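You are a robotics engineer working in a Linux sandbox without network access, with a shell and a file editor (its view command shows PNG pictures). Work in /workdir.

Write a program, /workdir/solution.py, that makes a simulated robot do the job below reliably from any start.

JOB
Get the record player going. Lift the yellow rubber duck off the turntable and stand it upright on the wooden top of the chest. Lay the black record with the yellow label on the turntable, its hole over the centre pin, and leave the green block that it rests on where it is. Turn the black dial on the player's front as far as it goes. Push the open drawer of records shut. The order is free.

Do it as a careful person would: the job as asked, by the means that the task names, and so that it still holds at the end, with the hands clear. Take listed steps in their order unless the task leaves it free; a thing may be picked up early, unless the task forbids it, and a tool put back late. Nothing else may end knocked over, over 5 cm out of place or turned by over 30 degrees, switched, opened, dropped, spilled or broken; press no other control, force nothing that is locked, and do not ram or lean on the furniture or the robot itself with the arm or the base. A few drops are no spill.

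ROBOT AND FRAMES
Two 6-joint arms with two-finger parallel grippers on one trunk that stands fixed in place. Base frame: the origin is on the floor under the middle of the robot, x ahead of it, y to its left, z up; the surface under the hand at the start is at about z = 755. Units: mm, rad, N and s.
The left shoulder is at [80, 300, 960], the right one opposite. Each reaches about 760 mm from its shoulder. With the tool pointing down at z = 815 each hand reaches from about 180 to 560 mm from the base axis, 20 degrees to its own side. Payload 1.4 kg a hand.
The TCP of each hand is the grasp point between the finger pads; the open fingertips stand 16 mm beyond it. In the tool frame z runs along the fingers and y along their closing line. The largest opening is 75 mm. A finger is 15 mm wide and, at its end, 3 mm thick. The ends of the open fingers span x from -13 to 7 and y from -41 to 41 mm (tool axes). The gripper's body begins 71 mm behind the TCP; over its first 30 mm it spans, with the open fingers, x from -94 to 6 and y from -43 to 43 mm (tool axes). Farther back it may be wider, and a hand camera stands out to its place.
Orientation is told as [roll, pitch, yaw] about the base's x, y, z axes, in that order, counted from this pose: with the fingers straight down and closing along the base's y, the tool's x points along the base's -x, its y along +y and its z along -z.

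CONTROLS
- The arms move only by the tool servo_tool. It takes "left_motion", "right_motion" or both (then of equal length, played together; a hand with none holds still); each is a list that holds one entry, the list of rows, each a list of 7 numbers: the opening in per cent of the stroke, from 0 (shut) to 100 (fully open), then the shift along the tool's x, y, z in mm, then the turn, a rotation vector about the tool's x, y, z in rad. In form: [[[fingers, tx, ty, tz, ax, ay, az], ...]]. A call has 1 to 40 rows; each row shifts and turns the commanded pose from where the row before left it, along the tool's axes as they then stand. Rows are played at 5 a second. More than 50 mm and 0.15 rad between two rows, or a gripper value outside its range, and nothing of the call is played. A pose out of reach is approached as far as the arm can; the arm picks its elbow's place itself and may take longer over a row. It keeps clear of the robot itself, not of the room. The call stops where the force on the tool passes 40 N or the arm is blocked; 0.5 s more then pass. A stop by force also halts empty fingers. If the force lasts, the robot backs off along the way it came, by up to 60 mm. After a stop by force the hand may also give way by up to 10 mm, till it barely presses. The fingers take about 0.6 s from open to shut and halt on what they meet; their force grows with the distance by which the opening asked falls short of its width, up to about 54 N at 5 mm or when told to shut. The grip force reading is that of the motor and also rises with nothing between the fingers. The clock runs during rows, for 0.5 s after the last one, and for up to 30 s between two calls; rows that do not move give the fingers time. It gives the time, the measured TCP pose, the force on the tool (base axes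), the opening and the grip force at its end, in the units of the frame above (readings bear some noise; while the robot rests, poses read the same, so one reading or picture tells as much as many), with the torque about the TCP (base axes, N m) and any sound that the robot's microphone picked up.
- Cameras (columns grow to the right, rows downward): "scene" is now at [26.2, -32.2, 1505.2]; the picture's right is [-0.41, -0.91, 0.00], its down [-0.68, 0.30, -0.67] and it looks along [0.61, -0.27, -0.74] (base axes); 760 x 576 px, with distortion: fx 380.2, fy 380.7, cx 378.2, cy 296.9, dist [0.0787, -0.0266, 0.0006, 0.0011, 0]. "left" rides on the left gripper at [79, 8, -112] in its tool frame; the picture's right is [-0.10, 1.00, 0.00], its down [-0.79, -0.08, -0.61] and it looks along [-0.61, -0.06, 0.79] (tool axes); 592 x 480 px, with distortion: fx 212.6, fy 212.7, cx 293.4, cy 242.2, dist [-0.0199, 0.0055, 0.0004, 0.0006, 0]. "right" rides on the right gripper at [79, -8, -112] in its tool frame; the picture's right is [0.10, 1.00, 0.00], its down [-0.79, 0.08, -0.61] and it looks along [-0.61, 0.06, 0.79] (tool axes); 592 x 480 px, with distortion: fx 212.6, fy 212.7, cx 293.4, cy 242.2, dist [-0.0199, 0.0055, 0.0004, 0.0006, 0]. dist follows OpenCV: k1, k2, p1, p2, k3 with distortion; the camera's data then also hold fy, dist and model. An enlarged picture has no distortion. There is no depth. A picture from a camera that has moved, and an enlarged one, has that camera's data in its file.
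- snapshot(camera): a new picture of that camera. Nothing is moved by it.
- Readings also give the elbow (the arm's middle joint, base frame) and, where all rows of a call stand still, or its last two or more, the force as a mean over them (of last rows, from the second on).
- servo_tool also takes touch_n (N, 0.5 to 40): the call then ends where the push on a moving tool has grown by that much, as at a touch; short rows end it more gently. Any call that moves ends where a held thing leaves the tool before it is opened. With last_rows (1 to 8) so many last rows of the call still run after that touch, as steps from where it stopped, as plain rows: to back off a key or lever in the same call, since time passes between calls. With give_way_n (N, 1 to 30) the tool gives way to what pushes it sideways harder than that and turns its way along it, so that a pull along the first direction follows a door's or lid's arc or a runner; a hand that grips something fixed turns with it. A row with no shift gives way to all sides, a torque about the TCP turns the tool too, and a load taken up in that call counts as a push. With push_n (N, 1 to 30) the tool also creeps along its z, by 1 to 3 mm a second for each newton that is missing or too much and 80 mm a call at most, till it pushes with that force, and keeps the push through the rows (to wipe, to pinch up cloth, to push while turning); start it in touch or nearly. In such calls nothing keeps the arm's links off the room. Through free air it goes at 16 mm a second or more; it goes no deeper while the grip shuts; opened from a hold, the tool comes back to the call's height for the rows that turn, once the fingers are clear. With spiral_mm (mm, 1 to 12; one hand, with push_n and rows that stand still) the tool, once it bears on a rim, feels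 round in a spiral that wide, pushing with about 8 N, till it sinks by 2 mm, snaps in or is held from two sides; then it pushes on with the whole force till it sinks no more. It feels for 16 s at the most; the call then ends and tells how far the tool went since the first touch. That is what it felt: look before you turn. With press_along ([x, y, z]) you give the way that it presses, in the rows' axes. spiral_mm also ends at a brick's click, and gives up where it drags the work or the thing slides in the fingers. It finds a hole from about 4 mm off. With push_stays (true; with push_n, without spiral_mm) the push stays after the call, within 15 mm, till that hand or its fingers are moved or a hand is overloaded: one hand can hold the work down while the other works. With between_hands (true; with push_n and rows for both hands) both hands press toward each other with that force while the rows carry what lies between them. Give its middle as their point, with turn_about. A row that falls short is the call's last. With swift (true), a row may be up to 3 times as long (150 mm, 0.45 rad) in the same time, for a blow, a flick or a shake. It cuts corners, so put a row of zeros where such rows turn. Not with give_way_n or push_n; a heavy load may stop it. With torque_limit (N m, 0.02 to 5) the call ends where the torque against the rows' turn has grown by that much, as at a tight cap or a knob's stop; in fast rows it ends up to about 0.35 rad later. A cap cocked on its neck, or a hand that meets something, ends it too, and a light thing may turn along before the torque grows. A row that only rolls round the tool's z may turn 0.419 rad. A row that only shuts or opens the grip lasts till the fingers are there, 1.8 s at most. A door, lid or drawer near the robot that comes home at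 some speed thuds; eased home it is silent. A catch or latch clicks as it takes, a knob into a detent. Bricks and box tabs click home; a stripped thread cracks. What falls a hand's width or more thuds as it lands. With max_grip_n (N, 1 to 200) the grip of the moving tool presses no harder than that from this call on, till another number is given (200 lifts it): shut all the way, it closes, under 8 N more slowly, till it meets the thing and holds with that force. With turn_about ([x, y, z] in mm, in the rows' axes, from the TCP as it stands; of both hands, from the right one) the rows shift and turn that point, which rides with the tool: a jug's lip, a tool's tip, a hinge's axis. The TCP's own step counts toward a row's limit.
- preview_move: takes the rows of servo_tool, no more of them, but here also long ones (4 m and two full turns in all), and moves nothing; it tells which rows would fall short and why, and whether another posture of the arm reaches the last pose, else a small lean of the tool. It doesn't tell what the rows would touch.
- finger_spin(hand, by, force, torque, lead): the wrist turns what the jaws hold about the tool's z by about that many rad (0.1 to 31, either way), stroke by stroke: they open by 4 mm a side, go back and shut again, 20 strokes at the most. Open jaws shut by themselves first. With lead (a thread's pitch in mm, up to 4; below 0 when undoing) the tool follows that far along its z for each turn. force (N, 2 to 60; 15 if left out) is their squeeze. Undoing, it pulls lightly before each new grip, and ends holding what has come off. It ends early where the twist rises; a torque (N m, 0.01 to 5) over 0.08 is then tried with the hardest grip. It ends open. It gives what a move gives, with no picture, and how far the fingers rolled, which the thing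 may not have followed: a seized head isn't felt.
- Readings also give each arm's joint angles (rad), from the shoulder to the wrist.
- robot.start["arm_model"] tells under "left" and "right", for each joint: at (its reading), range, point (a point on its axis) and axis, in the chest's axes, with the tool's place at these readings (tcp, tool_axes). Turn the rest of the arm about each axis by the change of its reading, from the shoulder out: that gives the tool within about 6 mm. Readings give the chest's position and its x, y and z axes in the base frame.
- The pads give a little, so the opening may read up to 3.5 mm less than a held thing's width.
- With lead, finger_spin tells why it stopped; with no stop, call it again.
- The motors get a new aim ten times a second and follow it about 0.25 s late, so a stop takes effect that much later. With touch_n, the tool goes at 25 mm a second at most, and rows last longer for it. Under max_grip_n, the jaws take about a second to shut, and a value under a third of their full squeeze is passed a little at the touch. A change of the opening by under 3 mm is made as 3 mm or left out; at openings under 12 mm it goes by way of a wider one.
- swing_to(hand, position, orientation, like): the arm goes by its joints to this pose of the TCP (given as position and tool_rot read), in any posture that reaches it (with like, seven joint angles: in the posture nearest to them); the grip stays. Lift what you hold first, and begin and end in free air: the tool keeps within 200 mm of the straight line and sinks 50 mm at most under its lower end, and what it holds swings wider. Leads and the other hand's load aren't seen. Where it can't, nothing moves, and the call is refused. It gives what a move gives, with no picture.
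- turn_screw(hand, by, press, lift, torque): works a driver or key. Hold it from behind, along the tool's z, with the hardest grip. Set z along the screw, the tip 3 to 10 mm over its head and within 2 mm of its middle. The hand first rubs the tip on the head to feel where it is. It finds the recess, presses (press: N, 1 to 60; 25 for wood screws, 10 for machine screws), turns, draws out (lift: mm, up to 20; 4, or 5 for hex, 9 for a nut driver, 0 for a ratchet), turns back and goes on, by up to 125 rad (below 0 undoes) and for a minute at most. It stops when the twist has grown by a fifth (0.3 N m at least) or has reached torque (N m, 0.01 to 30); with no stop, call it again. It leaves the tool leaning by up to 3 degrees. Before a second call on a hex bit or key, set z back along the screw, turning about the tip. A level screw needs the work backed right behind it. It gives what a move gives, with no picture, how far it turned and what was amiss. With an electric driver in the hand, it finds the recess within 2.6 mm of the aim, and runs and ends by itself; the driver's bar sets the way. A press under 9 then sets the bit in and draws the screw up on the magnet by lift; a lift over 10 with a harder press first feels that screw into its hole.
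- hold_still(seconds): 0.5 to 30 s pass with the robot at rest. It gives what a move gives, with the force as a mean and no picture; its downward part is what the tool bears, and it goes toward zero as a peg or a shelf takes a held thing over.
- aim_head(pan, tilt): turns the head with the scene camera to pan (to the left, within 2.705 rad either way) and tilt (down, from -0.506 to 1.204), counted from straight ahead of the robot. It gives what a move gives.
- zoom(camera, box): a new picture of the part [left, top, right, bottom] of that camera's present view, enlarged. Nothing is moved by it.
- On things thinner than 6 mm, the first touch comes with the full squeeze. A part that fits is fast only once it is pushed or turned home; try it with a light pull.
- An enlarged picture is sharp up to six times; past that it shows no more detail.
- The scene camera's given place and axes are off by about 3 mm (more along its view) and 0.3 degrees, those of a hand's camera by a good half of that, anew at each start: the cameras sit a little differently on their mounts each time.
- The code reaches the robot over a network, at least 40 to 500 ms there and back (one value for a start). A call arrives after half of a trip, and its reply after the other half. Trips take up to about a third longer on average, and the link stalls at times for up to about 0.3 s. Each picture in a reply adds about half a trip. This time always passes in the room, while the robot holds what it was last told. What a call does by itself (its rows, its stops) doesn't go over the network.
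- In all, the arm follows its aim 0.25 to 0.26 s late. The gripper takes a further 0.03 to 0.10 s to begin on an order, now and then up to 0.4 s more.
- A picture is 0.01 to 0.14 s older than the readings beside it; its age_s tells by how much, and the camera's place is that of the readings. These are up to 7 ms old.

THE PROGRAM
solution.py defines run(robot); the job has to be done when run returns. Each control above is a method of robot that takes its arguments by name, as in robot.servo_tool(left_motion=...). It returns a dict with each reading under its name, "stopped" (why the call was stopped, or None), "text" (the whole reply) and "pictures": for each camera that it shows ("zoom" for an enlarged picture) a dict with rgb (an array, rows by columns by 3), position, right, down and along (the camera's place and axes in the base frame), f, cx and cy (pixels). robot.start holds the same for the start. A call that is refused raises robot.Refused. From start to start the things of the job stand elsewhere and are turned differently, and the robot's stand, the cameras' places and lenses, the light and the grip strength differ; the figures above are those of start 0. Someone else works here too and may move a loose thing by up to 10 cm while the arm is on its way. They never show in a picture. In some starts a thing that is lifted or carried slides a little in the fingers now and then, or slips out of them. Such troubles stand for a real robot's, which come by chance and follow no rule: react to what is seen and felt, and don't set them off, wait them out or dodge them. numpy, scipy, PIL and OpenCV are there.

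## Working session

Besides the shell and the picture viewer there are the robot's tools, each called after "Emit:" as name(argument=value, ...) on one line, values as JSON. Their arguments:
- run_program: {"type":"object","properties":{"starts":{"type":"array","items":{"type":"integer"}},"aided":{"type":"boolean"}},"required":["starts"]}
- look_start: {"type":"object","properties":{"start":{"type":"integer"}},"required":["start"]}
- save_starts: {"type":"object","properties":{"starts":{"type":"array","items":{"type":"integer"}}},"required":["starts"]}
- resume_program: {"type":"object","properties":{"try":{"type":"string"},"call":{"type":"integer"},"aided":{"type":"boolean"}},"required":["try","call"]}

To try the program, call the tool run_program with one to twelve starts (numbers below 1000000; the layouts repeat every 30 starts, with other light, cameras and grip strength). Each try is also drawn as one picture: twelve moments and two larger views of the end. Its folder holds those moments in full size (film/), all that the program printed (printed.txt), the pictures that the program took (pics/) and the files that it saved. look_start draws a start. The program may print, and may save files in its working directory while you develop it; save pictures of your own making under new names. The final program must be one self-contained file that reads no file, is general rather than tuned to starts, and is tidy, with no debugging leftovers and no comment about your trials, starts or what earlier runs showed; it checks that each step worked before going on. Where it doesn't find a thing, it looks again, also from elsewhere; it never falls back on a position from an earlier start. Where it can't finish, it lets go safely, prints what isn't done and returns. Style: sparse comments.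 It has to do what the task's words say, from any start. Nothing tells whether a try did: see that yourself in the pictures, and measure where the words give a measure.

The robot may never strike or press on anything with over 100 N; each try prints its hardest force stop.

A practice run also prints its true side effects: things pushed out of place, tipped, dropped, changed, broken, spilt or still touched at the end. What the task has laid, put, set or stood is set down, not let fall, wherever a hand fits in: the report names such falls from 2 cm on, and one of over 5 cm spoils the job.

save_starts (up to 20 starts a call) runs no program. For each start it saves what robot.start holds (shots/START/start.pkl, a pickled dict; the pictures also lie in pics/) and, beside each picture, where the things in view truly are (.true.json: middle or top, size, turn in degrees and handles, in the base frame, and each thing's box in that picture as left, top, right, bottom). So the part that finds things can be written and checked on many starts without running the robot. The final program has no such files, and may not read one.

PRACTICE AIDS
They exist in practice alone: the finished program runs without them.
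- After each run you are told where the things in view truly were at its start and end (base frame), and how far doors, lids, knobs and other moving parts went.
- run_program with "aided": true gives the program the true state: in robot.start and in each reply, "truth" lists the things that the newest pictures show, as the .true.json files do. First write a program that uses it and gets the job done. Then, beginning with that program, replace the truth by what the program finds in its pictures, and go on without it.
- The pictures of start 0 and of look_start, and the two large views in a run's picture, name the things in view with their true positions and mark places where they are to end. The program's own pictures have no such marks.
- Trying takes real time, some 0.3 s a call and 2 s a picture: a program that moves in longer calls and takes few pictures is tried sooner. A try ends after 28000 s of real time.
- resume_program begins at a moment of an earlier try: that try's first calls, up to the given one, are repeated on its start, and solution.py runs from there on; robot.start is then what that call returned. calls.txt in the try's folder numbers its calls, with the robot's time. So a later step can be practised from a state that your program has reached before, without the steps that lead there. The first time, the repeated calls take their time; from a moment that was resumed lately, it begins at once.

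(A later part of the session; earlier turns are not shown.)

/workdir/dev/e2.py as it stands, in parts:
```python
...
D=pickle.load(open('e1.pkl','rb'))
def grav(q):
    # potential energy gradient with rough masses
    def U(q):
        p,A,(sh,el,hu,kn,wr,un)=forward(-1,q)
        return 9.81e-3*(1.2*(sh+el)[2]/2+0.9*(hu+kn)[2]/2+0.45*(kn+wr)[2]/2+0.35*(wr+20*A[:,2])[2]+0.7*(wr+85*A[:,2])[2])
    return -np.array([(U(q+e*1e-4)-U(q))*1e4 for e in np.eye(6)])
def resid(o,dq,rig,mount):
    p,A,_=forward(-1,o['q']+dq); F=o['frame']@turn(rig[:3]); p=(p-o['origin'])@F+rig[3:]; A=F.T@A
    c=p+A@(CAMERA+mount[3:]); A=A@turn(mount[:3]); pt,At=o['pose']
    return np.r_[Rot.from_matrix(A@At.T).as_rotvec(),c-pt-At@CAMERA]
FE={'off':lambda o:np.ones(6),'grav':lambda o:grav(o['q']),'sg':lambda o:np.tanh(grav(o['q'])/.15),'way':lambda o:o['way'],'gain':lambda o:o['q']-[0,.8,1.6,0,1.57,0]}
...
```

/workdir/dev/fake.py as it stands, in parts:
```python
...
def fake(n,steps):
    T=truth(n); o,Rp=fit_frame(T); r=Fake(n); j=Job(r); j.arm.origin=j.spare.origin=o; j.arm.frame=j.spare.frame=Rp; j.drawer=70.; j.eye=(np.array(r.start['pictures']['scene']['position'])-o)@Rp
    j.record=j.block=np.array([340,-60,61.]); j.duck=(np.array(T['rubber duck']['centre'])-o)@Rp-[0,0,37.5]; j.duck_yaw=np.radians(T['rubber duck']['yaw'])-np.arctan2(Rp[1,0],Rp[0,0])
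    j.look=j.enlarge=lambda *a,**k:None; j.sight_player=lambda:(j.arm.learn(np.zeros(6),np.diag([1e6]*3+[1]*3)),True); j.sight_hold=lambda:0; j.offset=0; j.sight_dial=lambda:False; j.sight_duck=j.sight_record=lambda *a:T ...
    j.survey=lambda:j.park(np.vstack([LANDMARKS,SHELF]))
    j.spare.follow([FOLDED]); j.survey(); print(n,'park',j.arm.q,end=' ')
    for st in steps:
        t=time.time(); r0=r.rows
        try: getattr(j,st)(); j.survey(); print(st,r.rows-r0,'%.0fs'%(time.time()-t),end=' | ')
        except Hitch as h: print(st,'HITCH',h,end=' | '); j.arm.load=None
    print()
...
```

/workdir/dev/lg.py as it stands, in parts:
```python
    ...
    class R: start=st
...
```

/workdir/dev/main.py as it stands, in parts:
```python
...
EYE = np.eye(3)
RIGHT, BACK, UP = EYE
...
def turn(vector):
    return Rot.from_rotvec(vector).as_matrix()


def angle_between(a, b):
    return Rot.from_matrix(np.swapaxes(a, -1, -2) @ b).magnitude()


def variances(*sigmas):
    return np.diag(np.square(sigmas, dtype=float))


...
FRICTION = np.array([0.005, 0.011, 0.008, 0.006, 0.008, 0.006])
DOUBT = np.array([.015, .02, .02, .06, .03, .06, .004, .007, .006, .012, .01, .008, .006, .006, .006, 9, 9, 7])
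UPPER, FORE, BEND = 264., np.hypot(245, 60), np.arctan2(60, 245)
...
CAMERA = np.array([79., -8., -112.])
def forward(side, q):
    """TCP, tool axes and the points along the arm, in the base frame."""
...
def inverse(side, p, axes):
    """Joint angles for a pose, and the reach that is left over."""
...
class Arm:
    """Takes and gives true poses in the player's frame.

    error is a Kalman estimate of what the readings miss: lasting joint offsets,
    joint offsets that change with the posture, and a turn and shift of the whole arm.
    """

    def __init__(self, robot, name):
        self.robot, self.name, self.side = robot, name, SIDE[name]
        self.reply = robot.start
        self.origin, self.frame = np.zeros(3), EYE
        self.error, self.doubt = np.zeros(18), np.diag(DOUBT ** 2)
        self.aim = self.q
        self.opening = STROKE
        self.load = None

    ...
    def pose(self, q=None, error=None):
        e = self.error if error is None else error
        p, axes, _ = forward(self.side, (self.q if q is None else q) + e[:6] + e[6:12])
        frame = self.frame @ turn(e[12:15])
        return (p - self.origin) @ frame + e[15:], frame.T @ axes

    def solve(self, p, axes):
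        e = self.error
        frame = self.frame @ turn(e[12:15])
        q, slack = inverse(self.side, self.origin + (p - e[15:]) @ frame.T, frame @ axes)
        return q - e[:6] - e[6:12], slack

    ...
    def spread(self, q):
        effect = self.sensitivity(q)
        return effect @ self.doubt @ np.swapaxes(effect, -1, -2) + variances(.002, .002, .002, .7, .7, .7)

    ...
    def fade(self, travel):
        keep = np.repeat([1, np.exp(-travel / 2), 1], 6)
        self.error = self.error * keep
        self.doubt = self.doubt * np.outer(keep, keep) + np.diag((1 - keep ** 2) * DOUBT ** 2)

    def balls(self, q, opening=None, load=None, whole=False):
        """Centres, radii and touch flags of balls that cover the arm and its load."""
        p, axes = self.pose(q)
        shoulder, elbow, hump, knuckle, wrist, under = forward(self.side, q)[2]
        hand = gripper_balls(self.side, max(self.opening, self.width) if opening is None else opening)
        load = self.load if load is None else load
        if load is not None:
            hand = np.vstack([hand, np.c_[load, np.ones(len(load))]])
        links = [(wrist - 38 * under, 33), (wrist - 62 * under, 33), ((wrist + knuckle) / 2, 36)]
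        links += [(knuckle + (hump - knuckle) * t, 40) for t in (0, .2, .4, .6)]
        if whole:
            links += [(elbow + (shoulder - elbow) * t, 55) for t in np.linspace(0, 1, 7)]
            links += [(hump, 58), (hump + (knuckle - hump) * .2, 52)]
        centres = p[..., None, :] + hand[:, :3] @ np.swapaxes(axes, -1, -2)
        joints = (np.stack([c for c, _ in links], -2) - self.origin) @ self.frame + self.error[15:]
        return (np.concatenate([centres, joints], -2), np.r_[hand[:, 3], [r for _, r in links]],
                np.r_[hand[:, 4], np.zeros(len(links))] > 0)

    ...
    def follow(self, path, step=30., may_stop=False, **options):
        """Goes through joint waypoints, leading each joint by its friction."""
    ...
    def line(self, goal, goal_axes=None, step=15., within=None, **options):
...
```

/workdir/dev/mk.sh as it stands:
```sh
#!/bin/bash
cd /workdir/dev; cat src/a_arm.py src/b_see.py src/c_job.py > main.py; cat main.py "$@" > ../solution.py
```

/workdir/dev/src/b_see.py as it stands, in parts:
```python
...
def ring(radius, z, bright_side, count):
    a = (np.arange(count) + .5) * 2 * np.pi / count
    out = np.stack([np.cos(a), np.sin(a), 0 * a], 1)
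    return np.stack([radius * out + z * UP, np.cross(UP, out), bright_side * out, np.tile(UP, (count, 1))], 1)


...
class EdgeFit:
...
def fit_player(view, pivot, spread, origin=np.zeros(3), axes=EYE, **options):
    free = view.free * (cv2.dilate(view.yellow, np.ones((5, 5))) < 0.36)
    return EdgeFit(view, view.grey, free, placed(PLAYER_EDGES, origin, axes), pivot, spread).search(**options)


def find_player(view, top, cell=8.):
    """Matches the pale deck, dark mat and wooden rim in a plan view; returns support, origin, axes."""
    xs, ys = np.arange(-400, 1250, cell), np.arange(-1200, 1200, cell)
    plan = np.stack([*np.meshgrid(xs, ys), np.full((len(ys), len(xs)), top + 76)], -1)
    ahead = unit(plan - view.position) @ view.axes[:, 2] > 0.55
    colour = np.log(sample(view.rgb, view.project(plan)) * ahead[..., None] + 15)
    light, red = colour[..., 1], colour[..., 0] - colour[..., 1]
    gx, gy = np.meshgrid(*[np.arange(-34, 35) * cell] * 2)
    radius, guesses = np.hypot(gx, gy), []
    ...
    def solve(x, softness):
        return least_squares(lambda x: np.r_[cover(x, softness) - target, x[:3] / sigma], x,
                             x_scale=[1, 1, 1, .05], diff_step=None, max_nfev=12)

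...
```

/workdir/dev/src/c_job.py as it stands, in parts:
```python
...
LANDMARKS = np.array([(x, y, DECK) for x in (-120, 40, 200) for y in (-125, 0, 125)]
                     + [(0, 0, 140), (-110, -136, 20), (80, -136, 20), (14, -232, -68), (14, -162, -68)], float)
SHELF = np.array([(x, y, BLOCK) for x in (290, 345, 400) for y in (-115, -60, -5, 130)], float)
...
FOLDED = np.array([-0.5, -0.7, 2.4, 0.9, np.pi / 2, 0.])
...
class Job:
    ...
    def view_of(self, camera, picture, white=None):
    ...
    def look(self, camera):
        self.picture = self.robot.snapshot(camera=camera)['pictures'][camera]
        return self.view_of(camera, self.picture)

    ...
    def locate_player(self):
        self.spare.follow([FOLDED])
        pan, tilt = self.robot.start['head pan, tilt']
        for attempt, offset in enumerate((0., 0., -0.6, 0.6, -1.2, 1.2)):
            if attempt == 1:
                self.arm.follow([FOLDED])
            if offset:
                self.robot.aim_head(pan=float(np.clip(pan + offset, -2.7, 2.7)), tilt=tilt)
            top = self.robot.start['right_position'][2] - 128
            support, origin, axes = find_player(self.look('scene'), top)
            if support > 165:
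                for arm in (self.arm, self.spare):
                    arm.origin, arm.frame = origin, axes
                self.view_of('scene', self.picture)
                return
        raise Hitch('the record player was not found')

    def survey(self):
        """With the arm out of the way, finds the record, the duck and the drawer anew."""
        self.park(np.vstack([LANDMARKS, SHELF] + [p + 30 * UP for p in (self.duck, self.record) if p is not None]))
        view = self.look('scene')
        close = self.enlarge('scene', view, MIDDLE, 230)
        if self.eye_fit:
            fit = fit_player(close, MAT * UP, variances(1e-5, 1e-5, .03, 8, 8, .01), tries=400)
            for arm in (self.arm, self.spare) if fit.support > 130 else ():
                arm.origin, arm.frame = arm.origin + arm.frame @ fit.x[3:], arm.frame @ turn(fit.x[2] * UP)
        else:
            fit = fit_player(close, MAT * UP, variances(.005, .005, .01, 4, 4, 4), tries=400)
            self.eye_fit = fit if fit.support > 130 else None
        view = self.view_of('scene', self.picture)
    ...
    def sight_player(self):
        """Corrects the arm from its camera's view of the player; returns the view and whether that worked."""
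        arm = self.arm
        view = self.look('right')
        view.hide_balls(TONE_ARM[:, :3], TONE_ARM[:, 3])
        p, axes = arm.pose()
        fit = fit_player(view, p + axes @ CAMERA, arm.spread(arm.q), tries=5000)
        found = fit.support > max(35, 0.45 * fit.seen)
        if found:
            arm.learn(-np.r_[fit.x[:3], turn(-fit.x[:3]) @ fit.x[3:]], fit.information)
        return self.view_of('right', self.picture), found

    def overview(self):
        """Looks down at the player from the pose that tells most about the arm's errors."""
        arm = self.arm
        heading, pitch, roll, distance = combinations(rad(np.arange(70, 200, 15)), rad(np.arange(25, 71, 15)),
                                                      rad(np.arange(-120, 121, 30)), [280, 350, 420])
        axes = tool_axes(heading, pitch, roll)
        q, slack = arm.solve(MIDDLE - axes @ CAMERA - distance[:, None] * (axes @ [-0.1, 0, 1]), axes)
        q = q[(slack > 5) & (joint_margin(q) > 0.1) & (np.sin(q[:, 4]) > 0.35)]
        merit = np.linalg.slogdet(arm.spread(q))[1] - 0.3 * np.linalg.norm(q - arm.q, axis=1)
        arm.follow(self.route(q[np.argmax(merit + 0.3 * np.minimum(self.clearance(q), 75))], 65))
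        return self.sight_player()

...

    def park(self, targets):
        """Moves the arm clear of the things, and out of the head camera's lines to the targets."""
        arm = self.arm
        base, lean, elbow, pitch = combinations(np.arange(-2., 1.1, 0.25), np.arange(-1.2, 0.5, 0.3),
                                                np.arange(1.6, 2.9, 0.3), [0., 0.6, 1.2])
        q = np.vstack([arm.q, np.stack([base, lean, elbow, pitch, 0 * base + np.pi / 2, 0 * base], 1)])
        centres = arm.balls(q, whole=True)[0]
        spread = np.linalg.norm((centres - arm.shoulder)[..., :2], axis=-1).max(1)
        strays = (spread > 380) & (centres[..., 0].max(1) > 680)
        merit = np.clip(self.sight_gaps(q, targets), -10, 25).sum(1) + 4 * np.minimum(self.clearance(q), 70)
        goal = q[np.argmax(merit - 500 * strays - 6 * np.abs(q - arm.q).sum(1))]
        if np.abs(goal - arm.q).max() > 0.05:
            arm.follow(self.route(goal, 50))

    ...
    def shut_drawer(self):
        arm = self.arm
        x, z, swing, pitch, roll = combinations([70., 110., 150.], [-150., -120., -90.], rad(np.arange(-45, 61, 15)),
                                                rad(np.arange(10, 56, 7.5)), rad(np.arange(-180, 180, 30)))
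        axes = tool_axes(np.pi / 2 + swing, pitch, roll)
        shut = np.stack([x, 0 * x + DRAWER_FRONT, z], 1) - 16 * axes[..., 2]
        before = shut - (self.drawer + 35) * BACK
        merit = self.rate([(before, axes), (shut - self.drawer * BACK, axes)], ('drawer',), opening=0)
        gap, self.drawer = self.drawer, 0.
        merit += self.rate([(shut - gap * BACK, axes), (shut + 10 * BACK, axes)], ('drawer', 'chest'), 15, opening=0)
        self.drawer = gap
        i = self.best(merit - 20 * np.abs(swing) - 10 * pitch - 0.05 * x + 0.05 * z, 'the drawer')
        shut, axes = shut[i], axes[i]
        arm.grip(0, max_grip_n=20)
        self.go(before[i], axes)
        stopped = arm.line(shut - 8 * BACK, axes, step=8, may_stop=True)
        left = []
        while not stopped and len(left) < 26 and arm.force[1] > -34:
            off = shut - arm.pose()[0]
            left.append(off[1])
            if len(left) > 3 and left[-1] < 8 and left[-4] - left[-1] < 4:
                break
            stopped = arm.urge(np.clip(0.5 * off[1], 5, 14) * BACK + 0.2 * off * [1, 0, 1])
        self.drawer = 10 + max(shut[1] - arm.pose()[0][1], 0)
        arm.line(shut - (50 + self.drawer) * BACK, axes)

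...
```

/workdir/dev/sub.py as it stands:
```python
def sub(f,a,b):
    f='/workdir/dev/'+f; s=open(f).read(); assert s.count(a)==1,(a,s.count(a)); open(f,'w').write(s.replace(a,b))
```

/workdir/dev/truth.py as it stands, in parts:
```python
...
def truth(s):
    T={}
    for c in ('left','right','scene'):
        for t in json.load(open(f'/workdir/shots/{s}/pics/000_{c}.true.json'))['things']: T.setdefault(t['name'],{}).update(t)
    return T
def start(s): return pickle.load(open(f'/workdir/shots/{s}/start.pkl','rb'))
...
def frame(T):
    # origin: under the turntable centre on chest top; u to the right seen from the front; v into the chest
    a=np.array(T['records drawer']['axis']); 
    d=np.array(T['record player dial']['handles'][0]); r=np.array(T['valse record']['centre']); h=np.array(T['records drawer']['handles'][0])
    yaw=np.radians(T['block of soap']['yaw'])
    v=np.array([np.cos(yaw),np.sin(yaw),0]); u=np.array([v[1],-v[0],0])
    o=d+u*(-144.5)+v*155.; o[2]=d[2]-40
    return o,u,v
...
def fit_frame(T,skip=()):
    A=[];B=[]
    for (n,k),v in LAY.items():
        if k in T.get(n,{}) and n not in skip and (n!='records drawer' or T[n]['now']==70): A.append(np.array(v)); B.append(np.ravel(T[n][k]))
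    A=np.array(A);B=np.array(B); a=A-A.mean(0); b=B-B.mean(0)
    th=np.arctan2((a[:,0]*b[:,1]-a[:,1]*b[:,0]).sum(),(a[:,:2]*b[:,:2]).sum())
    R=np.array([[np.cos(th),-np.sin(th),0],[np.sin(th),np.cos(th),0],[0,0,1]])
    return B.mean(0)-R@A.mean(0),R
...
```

```bash
cd /workdir/dev; cat > e3.py <<'E'
from e2 import *
from truth import truth,fit_frame
for r in ('011_start9','011_start7','011_start21'):
    o0,F0=fit_frame(truth(int(r.split('start')[1]))); print(r,D[r][0]['origin']-o0,d(angle_between(F0,D[r][0]['frame'])))
    for o in D[r]:
        pt,At=o['pose']; pt=o0+F0@pt; At=F0@At; p,A,_=forward(-1,o['q']); qt,_=inverse(-1,pt,At)
        a=o['q'][0]; B=turn(a*UP); sd=np.sqrt(np.diag(np.linalg.inv(o['info']+1e-6*np.eye(6))))
        print('%3d'%o['n'],np.round(o['q']*100).astype(int),'dp',np.round((pt-p)@B).astype(int),'dr',np.round(Rot.from_matrix(At@A.T).as_rotvec()@B*1e3).astype(int),'dq',np.round((qt-o['q'])*1e3).astype(int),'sd %.0f %.0f'%(sd[:3].max()*1e3,sd[3:].max()))
E
python e3.py
```

```text
011_start9 [-2.   4.3  5.9] 0.41219931462164017
 10 [ 38  38 146  44 166   7] dp [-3  8 21] dr [-25 -84  10] dq [ 26 -74  71 -82  29 -11] sd 6 2
 12 [-37  60 165  26  58  84] dp [-9 -9 10] dr [ -16 -116    7] dq [-19 -81 100 -91  -5 -53] sd 6 3
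 15 [  89   87  152   10  252 -134] dp [-2 18  9] dr [-11 -65   7] dq [ 40 -34  52 -57  30  31] sd 6 2
 34 [  58  132   53   42  208 -122] dp [5 3 5] dr [-17 -61  13] dq [   7  -47  121 -145    6  -20] sd 9 2
 51 [  58  131   53   42  208 -122] dp [6 6 5] dr [-17 -64  14] dq [  10  -45  118 -146    7  -18] sd 10 2
 68 [ 53 118  76  28 189 -83] dp [ 0  4 14] dr [  1 -53  19] dq [   4  -74  125 -107  -13   -9] sd 7 2
 84 [ 42  75 124  16 198  24] dp [-7  7 19] dr [-25 -81   9] dq [  17  -89  140 -139   20  -20] sd 4 1
 90 [ 39  88 116  12 196  23] dp [-5  7 17] dr [-24 -81  13] dq [  17  -81  141 -148   16  -21] sd 4 1
115 [  72   70  237  -99  287 -113] dp [-6 13 11] dr [-18 -73   3] dq [ 42 -25  46 -95  43  -2] sd 24 14
121 [  71   86  232 -111  285 -116] dp [-7 14 12] dr [-17 -71   3] dq [ 44 -32  53 -85  45   8] sd 42 24
129 [  59  122   95  -28  228 -139] dp [-6 12 14] dr [-15 -59  11] dq [  19  -60  117 -127   12  -17] sd 6 1
137 [  59  129   91  -32  228 -139] dp [-8 10 13] dr [-12 -57  11] dq [  17  -65  131 -131   10  -13] sd 7 1
155 [ 78 104 136  46 288 123] dp [-5 19  6] dr [-14 -72  -2] dq [ 43 -25  31  80  26 163] sd 60 11
158 [ 74 102 142  31 284 110] dp [-6 19  7] dr [-16 -73  -1] dq [ 43 -41  62  23  33 123] sd 49 8
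179 [ 78 106 134  52 286 123] dp [-5 19  5] dr [-14 -73  -3] dq [ 43 -25  36  69  24 158] sd 60 11
182 [ 74 103 139  35 284 109] dp [-6 19  6] dr [-16 -73  -1] dq [ 43 -38  60  28  31 127] sd 51 8
011_start7 [-2.6  5.2 -4.1] 0.09555805936765728
 10 [ 32  43 142  43 149  -7] dp [  3 -11 -17] dr [19 92  1] dq [ -29   90 -117  121  -35   -8] sd 7 2
 12 [  98  108   97   54  266 -105] dp [  3 -26 -12] dr [ 32 102   2] dq [ -51   74 -126   99  -52  -64] sd 5 2
 14 [ -8  80  57 115  89 -31] dp [ -9   4 -10] dr [ 23 105  12] dq [   0  182 -329  250  -26    4] sd 8 4
 37 [ 24  67 118  29 123 -38] dp [  3  -9 -19] dr [ 20 100   7] dq [ -23  100 -157  158  -36   -2] sd 7 2
 39 [ 28  81 109  23 125 -37] dp [ -1  -8 -20] dr [18 99 10] dq [ -21   89 -146  158  -35   -4] sd 8 3
 59 [ 94  45 248 -78 286 -92] dp [ 10 -21 -10] dr [ 18 106  12] dq [ -68   56  -53    4  -75 -105] sd 9 4
 63 [ 95  59 247 -90 287 -90] dp [ 10 -21  -9] dr [ 16 102  12] dq [ -67   48  -53    1  -73 -112] sd 11 6
 72 [  68  119   95  -41  237 -136] dp [ 11 -17 -19] dr [ 22 128  18] dq [ -32   81 -183  238  -53   12] sd 7 2
 77 [  67  125   93  -47  238 -136] dp [ 11 -12 -20] dr [ 25 122  24] dq [ -25   78 -174  232  -53   18] sd 7 2
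 97 [ 87 128  73 122 277 177] dp [ -5 -20  -2] dr [ 28  93 -26] dq [ -45  120 -249  167  -23  -58] sd 60 12
100 [ 83 123  85 105 278 166] dp [ -4 -17  -5] dr [ 28  95 -16] dq [ -38   85 -167  121  -26  -61] sd 52 9
011_start21 [ 9.7  3.5 -5.3] 0.1952770666292157
 10 [-52  37 142  74 155  -2] dp [ 2 -5  9] dr [-21 -55  85] dq [-18 -40  41 -52 -46 -95] sd 6 2
 12 [ 50  34 212  63 273 -55] dp [-1  4 -2] dr [33 26 28] dq [ 12 -21  17   0 -34 -32] sd 7 3
 15 [-149   39  183   84   48   21] dp [  8 -13   1] dr [  39 -125   34] dq [ -39   22  -27   24  -47 -159] sd 7 3
 35 [-44  56 115  78 161   8] dp [ 0 -5  9] dr [-23 -50  86] dq [-16 -50  64 -67 -46 -93] sd 7 2
 37 [-44  64 121  65 161   9] dp [ 0 -5  9] dr [-25 -50  86] dq [-16 -48  64 -68 -44 -94] sd 6 2
 82 [-30  -4 260 -70 230 177] dp [-11  -3   8] dr [-56   5  46] dq [-30 -66  56 -48 -59 -96] sd 5 2
 91 [ -27   66  227 -108  233  177] dp [-11  -2   9] dr [-49  12  42] dq [-19 -42  66 -70 -46 -86] sd 5 1
 99 [ -26   74  225 -114  232  178] dp [-11  -2  10] dr [-50  12  42] dq [-20 -40  68 -73 -46 -85] sd 6 2
110 [ 11  88 168 117 278 166] dp [-10   4  -2] dr [43 15  4] dq [  1 -48  75 -78 -35 -71] sd 161 47
113 [  6  85 172 105 280 153] dp [-10   4  -2] dr [41 15  7] dq [  1 -45  69 -72 -34 -66] sd 66 20
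127 [  8  62 270 -98 276 160] dp [-9  3  7] dr [-3 26 40] dq [  2 -45  66 -61 -26 -72] sd 238 45
```

```bash
cd /workdir/dev; cat > e3.py <<'E'
from e2 import *
from truth import truth,fit_frame,start
for r in ('011_start9','011_start7','011_start21'):
    obs=D[r]; s0=int(r.split('start')[1]); o0,F0=fit_frame(truth(s0)); q0=np.array(start(s0)['right_joint angles'])[[0,1,3,4,5,6]]
    for o in obs: o['origin'],o['frame']=o0,F0
    S=np.r_[.01,.01,.01,.08,.08,.08,.002,.002,.002,40,40,40,.004,.004,.004,2,2,2]
    W=[np.linalg.cholesky(np.linalg.inv(np.linalg.inv(o['info']+1e-6*np.eye(6))+variances(.002,.002,.002,.7,.7,.7))).T for o in obs]
    def f(u):
        x=u*S; return np.concatenate([3*u]+[w@resid(o,x[:6],x[6:12],x[12:]) for o,w in zip(obs,W)])
    s=least_squares(f,np.zeros(len(S))); x=s.x*S
    print(r,'chi %.0f'%(2*s.cost),np.round(x[:9]*1e3).astype(int),'shift',F0@x[9:12],'tcp0',forward(-1,q0+x[:6])[0]-forward(-1,q0)[0],x[15:])
    for o in obs:
        e=-resid(o,x[:6],x[6:12],x[12:]); B=F0.T@turn(o['q'][0]*UP)
        print('%3d'%o['n'],np.round(o['q']*100).astype(int),np.round(e[:3]@B*1e3).astype(int),np.round(e[3:]@B).astype(int),'g',grav(o['q'])[1:4],'cam',(o['pose'][0]+o['pose'][1]@CAMERA).round())
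E
python e3.py
```

```text
011_start9 chi 865 [   2    7   18 -104   -3  -16   -1    1    0] shift [-14.   -1.7   8.8] tcp0 [19.   0.4 -9.5] [-0.7 -0.3 -0.8]
 10 [ 38  38 146  44 166   7] [-14  -2  -7] [-5  5  5] g [9.  6.1 1.2] cam [ 274. -202.  273.]
 12 [-37  60 165  26  58  84] [-12 -21   0] [-6 -1  1] g [9.7 5.3 0.8] cam [428. -98. 233.]
 15 [  89   87  152   10  252 -134] [-10   0  -7] [1 7 0] g [11.   5.   0.8] cam [ 199. -292.  220.]
 34 [  58  132   53   42  208 -122] [-10   9  -4] [ 7 -5 -7] g [13.6  6.   1.1] cam [ 119. -101.  189.]
 51 [  58  131   53   42  208 -122] [-9  6 -3] [ 8 -3 -8] g [13.6  6.   1.2] cam [ 119. -102.  191.]
 68 [ 53 118  76  28 189 -83] [10 22  2] [ 1 -5  1] g [13.3  6.1  1.2] cam [140. -99. 161.]
 84 [ 42  75 124  16 198  24] [-11  -4  -5] [-5  1  1] g [11.5  6.1  1.3] cam [ 175. -172.  183.]
 90 [ 39  88 116  12 196  23] [-11  -4  -1] [-2  2  0] g [12.1  6.1  1.3] cam [ 164. -147.  144.]
115 [  72   70  237  -99  287 -113] [-16 -11  -8] [ 5  4 -4] g [7.7 2.7 1. ] cam [ 407. -282.  137.]
121 [  71   86  232 -111  285 -116] [-15  -8  -9] [ 4  5 -2] g [8.1 2.2 1. ] cam [ 404. -279.  104.]
129 [  59  122   95  -28  228 -139] [-5  8 -2] [3 2 0] g [13.3  6.   1.3] cam [ 144. -121.  183.]
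137 [  59  129   91  -32  228 -139] [-1 10 -2] [ 2  1 -1] g [13.4  6.   1.4] cam [ 143. -120.  160.]
155 [ 78 104 136  46 288 123] [ -9  -9 -12] [-1  8 -1] g [11.2  4.5  0.3] cam [ 151. -335.   -5.]
158 [ 74 102 142  31 284 110] [-11 -10 -11] [-2  8 -2] g [11.2  4.5  0.4] cam [ 157. -317.   -7.]
179 [ 78 106 134  52 286 123] [-10 -10 -12] [-1  8 -2] g [11.2  4.5  0.2] cam [ 159. -335.  -10.]
182 [ 74 103 139  35 284 109] [-11 -10 -11] [-2  8 -2] g [11.2  4.5  0.4] cam [ 159. -317.   -8.]
011_start7 chi 362 [ -7   4  -4 109 -22   7   1   0   0] shift [22.1 -1.6 -2.3] tcp0 [-25.1   1.6   5.7] [-1.3 -0.5 -0.6]
 10 [ 32  43 142  43 149  -7] [ -5 -16  -4] [ 2 -1 -2] g [9.3 6.1 1.2] cam [ 311. -114.  248.]
 12 [  98  108   97   54  266 -105] [ 7 -1  2] [ 2 -6 -1] g [12.3  5.4  0.6] cam [ 186. -280.  229.]
 14 [ -8  80  57 115  89 -31] [-1 -8 11] [-10   3  -3] g [10.7  5.1  0.8] cam [389.   5. 303.]
 37 [ 24  67 118  29 123 -38] [ -2 -12  -1] [-1 -1 -1] g [11.   6.2  1.3] cam [259. -19. 216.]
 39 [ 28  81 109  23 125 -37] [ -4 -12   1] [-4  0 -1] g [11.8  6.2  1.3] cam [227. -28. 179.]
 59 [ 94  45 248 -78 286 -92] [0 4 1] [ 3 -2  1] g [6.7 3.3 0.9] cam [ 441. -246.  158.]
 63 [ 95  59 247 -90 287 -90] [-3  0  1] [ 3 -2  2] g [7.  2.7 0.9] cam [ 441. -249.  126.]
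 72 [  68  119   95  -41  237 -136] [ 9 23  3] [-3 -1  5] g [13.3  6.1  1.4] cam [ 146. -116.  189.]
 77 [  67  125   93  -47  238 -136] [13 17  8] [-3  3  3] g [13.4  6.   1.4] cam [ 145. -116.  164.]
 97 [ 87 128  73 122 277 177] [  7  -8 -16] [ 4 -1  2] g [12.2  4.7 -0.1] cam [ 152. -334.   18.]
100 [ 83 123  85 105 278 166] [ 8 -5 -8] [3 2 0] g [12.1  4.8  0. ] cam [ 154. -319.   11.]
011_start21 chi 63 [  1   1   3 -51 -32 -79   0   0   0] shift [-13.7  -2.2   3.8] tcp0 [ 10.4 -10.7  -2.8] [-2.2  0.1 -0. ]
 10 [-52  37 142  74 155  -2] [ 0 -3  1] [ 0  1 -1] g [8.6 5.8 0.9] cam [ 189. -114.  272.]
 12 [ 50  34 212  63 273 -55] [  1   2 -10] [ 3 -1  0] g [6.7 4.1 0.1] cam [ 228. -342.  258.]
 15 [-149   39  183   84   48   21] [10 -6 -3] [-2  0 -5] g [7.6 4.7 0.1] cam [418. -93. 232.]
 35 [-44  56 115  78 161   8] [ 0 -3  2] [-1  0 -1] g [10.   5.8  0.9] cam [ 126. -119.  266.]
 37 [-44  64 121  65 161   9] [-2 -3  2] [ 0  0 -1] g [10.5  5.8  1. ] cam [ 110. -110.  223.]
 82 [-30  -4 260 -70 230 177] [-6  0  0] [-1  0 -2] g [4.8 5.1 1.4] cam [  90. -236.  247.]
 91 [ -27   66  227 -108  233  177] [-1  6 -3] [1 0 0] g [8.5 3.7 1.3] cam [  -6. -208.  141.]
 99 [ -26   74  225 -114  232  178] [ 0  6 -4] [1 0 0] g [8.7 3.4 1.3] cam [  -7. -210.  121.]
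110 [ 11  88 168 117 278 166] [  1 -12  -5] [ 2  2 -1] g [ 9.1  3.1 -0.6] cam [ 167. -334.   18.]
113 [  6  85 172 105 280 153] [  1 -12  -7] [ 2  2 -1] g [ 9.   3.2 -0.5] cam [ 167. -316.   20.]
127 [  8  62 270 -98 276 160] [-1  1 -4] [1 2 1] g [5.9 1.4 0.8] cam [ 131. -326.   15.]
```

```bash
cd /workdir/dev; cat > e4.py <<'E'
from e2 import *
from truth import truth,fit_frame,start
def frames(q):
    p,A,(sh,el,hu,kn,wr,un)=forward(-1,q); a=q[0]; B=turn(a*UP); Y=lambda t:B@turn(t*BACK)
    P=Y(q[1]+q[2]+q[3]-np.pi/2); Z=P@turn(-(q[4]-np.pi/2)*UP)
    return p,A,dict(base=(np.array([60,-300,960.]),EYE),l1=(sh,B),l2=(el,Y(q[1])),l3=(kn,Y(q[1]+q[2]-np.pi/2)),l4=(wr,P),l5=(wr,Z),tool=(p,A))
def rows(o,o0,F0):
    p,A,Fr=frames(o['q']); c=p+A@CAMERA; pt,At=o['pose']; pt=o0+F0@pt; At=F0@At
    return p,A,Fr,c,pt+At@CAMERA,At
def model(q,x,extra):
    p,A,Fr=frames(q+x[:6]); c=p+A@CAMERA+x[6:9]; k=9
    for e in extra:
        if e in Fr:
            o,B=Fr[e]; R=turn(B@x[k:k+3]); c=o+R@(c-o)+B@x[k+3:k+6]; A=R@A
        k+=6
    return c,A
def fit(r,extra,show=False,noise=(.002,.7)):
    obs=[o for k in D if k.endswith('start'+r) for o in D[k] if not(k=='010_start7' and o['n']>91)]; o0,F0=fit_frame(truth(int(r)))
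    S=np.r_[.02,.02,.02,.08,.08,.08,30,30,30,np.ravel([[.03,.03,.03,8,8,8] if e not in FE else [.02]*6 for e in extra])]
    T=np.kron(np.eye(2),F0); W=[np.linalg.cholesky(np.linalg.inv(np.linalg.inv(T@o['info']@T.T+1e-6*np.eye(6))+variances(*[noise[0]]*3,*[noise[1]]*3))).T for o in obs]
    tg=[rows(o,o0,F0)[4:] for o in obs]; fe=[{e:FE[e](o) for e in extra if e in FE} for o in obs]
    def res(x):
        out=[]
        for o,(ct,At),F in zip(obs,tg,fe):
            q=o['q']+sum(x[9+6*i:15+6*i]*F[e] for i,e in enumerate(extra) if e in FE)
            c,A=model(q,x,extra); out.append(np.r_[Rot.from_matrix(At@A.T).as_rotvec(),ct-c])
        return out
    s=least_squares(lambda u:np.concatenate([u]+[w@e for w,e in zip(W,res(u*S))]),np.zeros(len(S))); x=s.x*S
    if show:
        print(r,np.round(x[:6]*1e3).astype(int),x[6:9],[(e,np.round(x[9+6*i:15+6*i]*([1e3]*6 if e in FE else [1e3]*3+[1]*3),1)) for i,e in enumerate(extra)])
    return '%.0f/%d'%(2*s.cost,len(obs))
if __name__=='__main__':
  for extra in [(),('base',),('l1',),('l2',),('l3',),('l4',),('l5',),('tool',),('grav',),('way',),('gain',)]:
    print(extra,[fit(r,extra) for r in ('9','7','21')])
E
OMP_NUM_THREADS=1 python e4.py
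```

```text
() ['846/16', '916/22', '355/26']
('base',) ['808/16', '879/22', '328/26']
('l1',) ['735/16', '746/22', '341/26']
('l2',) ['364/16', '760/22', '338/26']
('l3',) ['782/16', '671/22', '288/26']
('l4',) ['782/16', '807/22', '273/26']
('l5',) ['684/16', '780/22', '285/26']
('tool',) ['662/16', '698/22', '225/26']
('grav',) ['543/16', '855/22', '232/26']
('way',) ['787/16', '710/22', '311/26']
('gain',) ['377/16', '817/22', '237/26']
```

```bash
cd /workdir/dev; cat > e5.py <<'E'
from e4 import *
for k in (1,2,3):
    FE['s%d'%k]=lambda o,k=k:np.sin(k*o['q']); FE['c%d'%k]=lambda o,k=k:np.cos(k*o['q'])
for extra in [('s1','c1'),('s2','c2'),('s3','c3'),('s1','c1','tool'),('l2','tool'),('grav','tool'),('l2','l3','tool','way')]:
    print(extra,[fit(r,extra,len(extra)==3 or extra[0]=='l2') for r in ('9','7','21')])
E
OMP_NUM_THREADS=1 python e5.py | sed 's/array//g; s/  */ /g'
```

```text
('s1', 'c1') ['342/16', '683/22', '217/26']
('s2', 'c2') ['351/16', '666/22', '217/26']
('s3', 'c3') ['387/16', '746/22', '212/26']
9 [ 28 -44 101 -116 10 11] [-5.7 7.2 -6.2] [('s1', ([ 7.7, -1.3, 0.5, 0.6, -16.8, 5.7])), ('c1', ([-41.4, -42. , 9.4, -9.8, 2.3, -11.2])), ('tool', ([ -2.8, 0. , -33.4, -1.1, -1.7, -2.3]))]
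7 [ -7 -16 12 141 -27 -20] [ 22.2 1.4 -10.4] [('s1', ([ -3.9, -10. , -11.6, -20.8, 7.8, -2.1])), ('c1', ([ -4.6, 0. , 26.7, -21.1, -3.6, -8.5])), ('tool', ([-7.1, -6.6, 27.5, -3.2, 0.9, 0.9]))]
21 [ -1 -3 14 -58 -27 -82] [-11.1 -1.4 2.7] [('s1', ([ 4.4, -3.2, 4.7, -13. , -5.9, 3.5])), ('c1', ([-2.1, -6.3, 6.8, 6.7, 0.7, -0.7])), ('tool', ([-4.9, 1.6, -0.5, -2.3, 0.9, -0.6]))]
('s1', 'c1', 'tool') ['333/16', '495/22', '153/26']
9 [ 5 31 30 -131 21 -64] [-27.6 -5. -2.9] [('l2', ([ 3.4, -16.2, 17.9, -15.3, -4.8, 19.9])), ('tool', ([ -0.4, -10.2, 37. , -1.3, 1.5, 3.6]))]
7 [-24 -3 -20 119 -25 37] [13.2 8.4 8.8] [('l2', ([-14.5, 14.4, 2.5, 11.3, -8.4, -7.7])), ('tool', ([-10.6, -7.4, -30.9, -2.9, 0.2, 2.2]))]
21 [ 7 -2 0 -54 -33 -87] [-12.4 -1.5 2.7] [('l2', ([ 1.3, 8.5, -7.8, 0.2, -2.1, 0.2])), ('tool', ([-1.3, -2.1, 7.9, -2.8, 1. , -1.1]))]
('l2', 'tool') ['301/16', '444/22', '211/26']
('grav', 'tool') ['454/16', '596/22', '159/26']
9 [ -24 6 11 -117 1 -67] [-25.5 -2.5 -2.7] [('l2', ([ -6.1, 19. , 26.9, -11.9, 2.8, 18.3])), ('l3', ([-21.1, -6.1, -13.2, 3.1, 2.6, -6.6])), ('tool', ([-7.6, -7.1, 44. , -3.4, 3.5, 2.7])), ('way', ([-0.3, -1.8, -4.5, 3.3, -1.2, 5.5]))]
7 [ -7 4 -13 -5 -22 61] [19.9 10.2 5.1] [('l2', ([-6.1, 40.3, 0.7, 8.1, -7.2, -8.3])), ('l3', ([ 8. , 80.6, 0.4, -6.2, -7.3, 10.5])), ('tool', ([ -5.2, -6.8, -58.6, -3.5, -0.4, -0.9])), ('way', ([-3.5, -1.4, 1. , 1.5, -0.1, -0.3]))]
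21 [ 6 -1 -2 -56 -32 -88] [-11. -2.5 1.6] [('l2', ([ 3.7, 5.7, -5. , 0.6, -1.4, -1.2])), ('l3', ([-0.6, 3.9, -1.7, -1.7, -1.4, -0.9])), ('tool', ([-0.1, -1.8, 7.2, -3.3, 1.1, -2.5])), ('way', ([-0.8, -0.5, 0.1, -0.3, 3.5, -1.4]))]
('l2', 'l3', 'tool', 'way') ['184/16', '190/22', '173/26']
```

```bash
cd /workdir/dev; cat > e6.py <<'E'
from e2 import *
from scipy.optimize import minimize
runs=[]
for r,obs in D.items():
    obs=[o for o in obs if not(r=='010_start7' and o['n']>91)]
    # linearise about a global fit
    S=np.r_[.02,.02,.02,.08,.08,.08,.006,.006,.006,30,30,30]
    W=[np.linalg.cholesky(np.linalg.inv(np.linalg.inv(o['info']+1e-6*np.eye(6))+variances(.008,.008,.008,3,3,3))).T for o in obs]
    x=S*least_squares(lambda u:np.concatenate([u]+[w@resid(o,(u*S)[:6],(u*S)[6:],np.zeros(6)) for o,w in zip(obs,W)]),np.zeros(12)).x
    seq=[]
    for o in obs:
        f=lambda v:resid(o,v[:6],v[6:12],v[12:]); v=np.r_[x,np.zeros(6)]; r0=f(v); J=np.stack([(f(v+e*1e-4)-r0)*1e4 for e in np.eye(18)],1)
        seq.append((o['q'],J,J@v-r0,np.linalg.inv(o['info']+1e-6*np.eye(6)),o))
    runs.append((r,seq))
def nll(h,show=False):
    h=np.exp(h); tot=0
    sd=np.r_[h[0],h[0],h[0],h[1],h[2],h[1], h[3],h[3],h[3],h[4],h[4],h[4], h[5],h[5],h[5],h[6],h[6],h[6], [h[7]]*3,[h[8]]*3,[h[9]]*3]
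    for r,seq in runs:
        x=np.zeros(27); P=np.diag(sd**2); last=seq[0][0]
        for q,J,y,R,o in seq:
            k=np.r_[np.ones(18),np.full(9,np.exp(-np.linalg.norm(q-last)/h[10]))]; last=q; x=x*k; P=P*np.outer(k,k)+np.diag((1-k*k)*sd**2)
            H=np.c_[J,J[:,:6],J[:,9:12]]; Sg=H@P@H.T+R+variances(*[h[11]]*3,*[h[12]]*3); e=y-H@x; m=e@np.linalg.solve(Sg,e)
            tot+=np.linalg.slogdet(Sg)[1]+16*np.log(1+m/10)
            if show: print('%d:%.0f(%.0f)'%(o['n'],m,np.linalg.norm(e[3:]-np.cross(e[:3],o['pose'][1]@CAMERA))),end=' ')
            K=P@H.T@np.linalg.inv(Sg); x=x+K@e; P=P-K@H@P
        if show: print(r)
    return tot
h0=np.log([.02,.06,.03,.006,9,1e-3,.3,.006,.01,.5,2,.002,.7]); print(nll(h0,True))
s=minimize(nll,h0,method='Powell',options=dict(maxfev=2500)); print(nll(s.x,True),['%.4f'%v for v in np.exp(s.x)])
E
OMP_NUM_THREADS=1 python e6.py
```

```text
10:5(20) 12:6(10) 14:12(16) 44:3(7) 46:0(1) 50:22(10) 53:0(3) 65:5(8) 71:7(2) 84:4(7) 90:3(2) 010_start7
10:3(9) 12:1(4) 14:1(3) 34:0(1) 36:0(1) 40:0(1) 42:1(4) 58:2(3) 62:68(13) 73:4(7) 78:0(1) 107:2(6) 114:1(3) 119:2(4) 122:1(2) 010_start21
10:1(10) 12:1(5) 14:1(4) 39:5(6) 010_start10
10:5(21) 12:6(11) 14:12(16) 37:2(4) 39:3(4) 59:2(4) 63:2(3) 72:14(7) 77:13(4) 97:2(5) 100:2(3) 011_start7
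10:3(9) 12:1(3) 15:2(4) 35:0(2) 37:0(0) 82:4(6) 91:1(1) 99:1(1) 110:1(3) 113:0(1) 127:1(3) 011_start21
10:7(32) 12:6(12) 15:2(6) 34:60(19) 51:8(4) 68:11(5) 84:15(7) 90:4(3) 115:4(6) 121:1(2) 129:4(8) 137:3(2) 155:11(9) 158:5(7) 179:3(6) 182:2(6) 011_start9
-776.8314108609715
10:6(20) 12:10(9) 14:27(16) 44:6(6) 46:0(1) 50:21(9) 53:0(1) 65:3(3) 71:18(2) 84:4(7) 90:1(2) 010_start7
10:3(9) 12:1(4) 14:1(3) 34:1(1) 36:1(1) 40:0(2) 42:3(3) 58:2(3) 62:127(13) 73:6(7) 78:1(1) 107:3(3) 114:1(2) 119:1(3) 122:1(1) 010_start21
10:1(10) 12:4(6) 14:1(4) 39:5(5) 010_start10
10:7(21) 12:10(9) 14:26(15) 37:3(4) 39:3(4) 59:2(3) 63:4(2) 72:18(6) 77:18(4) 97:9(5) 100:4(5) 011_start7
10:4(9) 12:1(2) 15:2(4) 35:0(1) 37:1(0) 82:2(4) 91:2(1) 99:1(0) 110:4(1) 113:2(2) 127:1(3) 011_start21
10:10(32) 12:3(6) 15:2(5) 34:57(18) 51:10(2) 68:15(5) 84:9(6) 90:4(3) 115:6(3) 121:1(2) 129:10(5) 137:8(2) 155:5(8) 158:3(6) 179:1(5) 182:2(6) 011_start9
-899.2330117957063 ['0.0069', '0.0669', '0.0287', '0.0066', '9.0497', '0.0022', '1.9146', '0.0026', '0.0015', '1.8405', '0.7510', '0.0000', '0.4178']
```

```bash
cd /workdir/dev; cat > e5.py <<'E'
import e4; from e4 import *
from functools import lru_cache
@lru_cache(None)
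def jac(q):
    q=np.array(q); p,A,_=forward(-1,q); P,B,_=forward(-1,q+1e-4*np.eye(6)); return 1e4*np.c_[P-p,Rot.from_matrix(B@A.T).as_rotvec()].T
def mk(kind,lam,gam):
    def model(q,x,extra):
        J=jac(tuple(q)); s=x[6:9]-gam*J[:3]@x[:6]
        if kind==3: M=J[:3]*[1,1,1,0,0,0]
        elif kind==6: M=J[:3]
        else: M=J*np.array([1,1,1,kind,kind,kind])[:,None]; s=np.r_[s,0,0,0]
        p,A,_=forward(-1,q+x[:6]+M.T@np.linalg.solve(M@M.T+lam**2*np.eye(len(s)),s))
        return p+A@(CAMERA+x[12:15]/4),A@turn(x[9:12]/10)
    return model
for kind in (3,6,300):
  for lam in (10,50):
    for gam in (0,.5):
        e4.model=mk(kind,lam,gam); print(kind,lam,gam,[fit(r,('tool',)) for r in ('9','7','21')])
E
OMP_NUM_THREADS=1 python e5.py
```

```text
3 10 0 ['530/16', '923/22', '426/26']
3 10 0.5 ['597/16', '1150/22', '342/26']
3 50 0 ['485/16', '903/22', '431/26']
3 50 0.5 ['475/16', '1072/22', '330/26']
6 10 0 ['614/16', '842/22', '512/26']
6 10 0.5 ['692/16', '1542/22', '306/26']
6 50 0 ['614/16', '839/22', '511/26']
6 50 0.5 ['662/16', '1471/22', '305/26']
300 10 0 ['720/16', '460/22', '222/26']
300 10 0.5 ['715/16', '977/22', '230/26']
300 50 0 ['648/16', '650/22', '249/26']
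300 50 0.5 ['530/16', '1102/22', '221/26']
```

```bash
cd /workdir/dev; python - <<'E'
from sub import sub
f='src/a_arm.py'
sub(f,"DOUBT = np.array([.015, .02, .02, .06, .03, .06, .004, .007, .006, .012, .01, .008, .006, .006, .006, 9, 9, 7])",
"""DOUBT = np.r_[.012, .012, .012, .07, .035, .07, np.repeat([.004, .006, .006], 3), 14, 14, 9, 2.5, 2.5, 2.5]
PASSING = np.repeat([0, 0, 1, 1, 0, 0, 1], 3)""")
sub(f,"""    error is a Kalman estimate of what the readings miss: lasting joint offsets,
    joint offsets that change with the posture, and a turn and shift of the whole arm.""",
"""    error is a Kalman estimate of what the readings miss: lasting joint offsets, passing ones
    that change with the posture, a lasting turn and shift of the whole arm, and a passing shift.""")
sub(f,"np.zeros(18), np.diag","np.zeros(len(DOUBT)), np.diag")
sub(f,"@ frame + e[15:], frame.T","@ frame + e[15:18] + e[18:], frame.T")
sub(f,"(p - e[15:]) @","(p - e[15:18] - e[18:]) @")
sub(f,"np.eye(18)","np.eye(len(DOUBT))")
sub(f,"np.repeat([1, np.exp(-travel / 2), 1], 6)","np.exp(-travel * PASSING / 1.2)")
sub(f,"self.frame + self.error[15:]","self.frame + self.error[15:18]")
f='src/c_job.py'
sub(f,"""        found = fit.support > max(35, 0.45 * fit.seen)
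        if found:
""","""        doubt = arm.doubt
        if fit.support < 0.72 * fit.seen:
            arm.doubt = 2 * doubt + np.diag(PASSING * 8 * DOUBT ** 2)
            loose = fit_player(view, p + axes @ CAMERA, arm.spread(arm.q), tries=8000)
            if loose.support > max(1.2 * fit.support, 0.55 * loose.seen, 40):
                fit, doubt = loose, arm.doubt
        arm.doubt = doubt
        found = fit.support > max(35, 0.45 * fit.seen)
        if found:
""")
sub(f,"q = q[(slack > 5) &","q = q[(slack > 15) &")
sub(f,"""        for attempt, offset in enumerate((0., 0., -0.6, 0.6, -1.2, 1.2)):
            if attempt == 1:
                self.arm.follow([FOLDED])
""","""        for attempt, offset in enumerate((0., 0., 0., -0.6, 0.6, -1.2, 1.2)):
            if attempt in (1, 2):
                self.arm.follow([FOLDED - [1.4 * (attempt - 1), 0, 0.3, 0, 0, 0]])
""")
sub(f,"""            top = self.robot.start['right_position'][2] - 128
            support, origin, axes = find_player(self.look('scene'), top)""","""            support, origin, axes = find_player(self.look('scene'))""")
sub('src/b_see.py',"def find_player(view, top, cell=8.)","def find_player(view, top=755., cell=8.)")
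sub(f,"""        self.park(np.vstack([LANDMARKS, SHELF] + [p + 30 * UP for p in (self.duck, self.record) if p is not None]))
        view = self.look('scene')
""","""        known = [p + ring(45, z, 1, 8)[:, 0] for p, z in ((self.duck, 45), (self.record, 0)) if p is not None]
        tried = []
        while len(tried) < 3 and (not tried or self.duck is None or self.record is None):
            self.park(np.vstack([LANDMARKS, SHELF] + known), tried)
            tried.append(self.arm.q[0])
            self.scan()

    def scan(self):
        view = self.look('scene')
""")
sub(f,"def park(self, targets):","def park(self, targets, tried):")
sub(f,"""        goal = q[np.argmax(merit - 500""","""        merit -= sum(400 * (np.abs(q[:, 0] - base) < 0.7) for base in tried)
        goal = q[np.argmax(merit - 500""")
sub(f,"""+ 0.2 * off * [1, 0, 1])""","""+ 0.2 * off * [1, 0, 1], np.clip(off[1] / 12, 1.5, 4))""")
sub(f,"stopped = arm.line(shut - 8 * BACK, axes, step=8, may_stop=True)","stopped = arm.line(shut - 12 * BACK, axes, step=7, may_stop=True)")
sub('fake.py',"j.park(np.vstack([LANDMARKS,SHELF]))","j.park(np.vstack([LANDMARKS,SHELF]),[])")
E
./mk.sh hook.py; cat > p1.py <<'E'
from truth import *
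exec(open('main.py').read()); np.set_printoptions(precision=1,suppress=True,linewidth=200)
from multiprocessing import Pool
def one(n):
    class R: start=start(n)
    j=Job(R); o,F=fit_frame(truth(n)); s,oo,A=find_player(j.view_of('scene',R.start['pictures']['scene']))
    return '%d:%.0f %.0f %.1f z%.0f'%(n,s,np.linalg.norm(oo-o),np.degrees(angle_between(A,F)),R.start['right_position'][2])
with Pool(2) as P: print(' | '.join(P.map(one,ss)))
E
OMP_NUM_THREADS=1 python p1.py
```

```text
0:271 11 0.1 z885 | 1:297 5 0.0 z884 | 2:272 5 0.0 z889 | 3:317 4 0.2 z884 | 4:208 7 0.2 z1034 | 5:285 6 0.1 z1033 | 6:305 6 0.0 z885 | 7:303 7 0.1 z883 | 8:285 9 0.0 z1033 | 9:258 4 0.2 z889 | 10:316 4 0.1 z884 | 11:301 6 0.3 z884 | 12:238 9 0.0 z884 | 13:285 2 0.1 z884 | 14:284 8 0.0 z884 | 15:260 10 0.1 z890 | 16:270 6 0.1 z885 | 17:306 5 0.1 z885 | 18:252 5 0.2 z1034 | 20:250 12 0.2 z885 | 21:245 13 0.2 z885 | 22:309 3 0.1 z884 | 23:294 5 0.1 z885 | 24:259 4 0.3 z885 | 25:226 18 0.2 z885 | 26:300 3 0.2 z884 | 27:265 9 0.2 z890 | 28:287 6 0.0 z884 | 29:254 9 0.2 z1031
```

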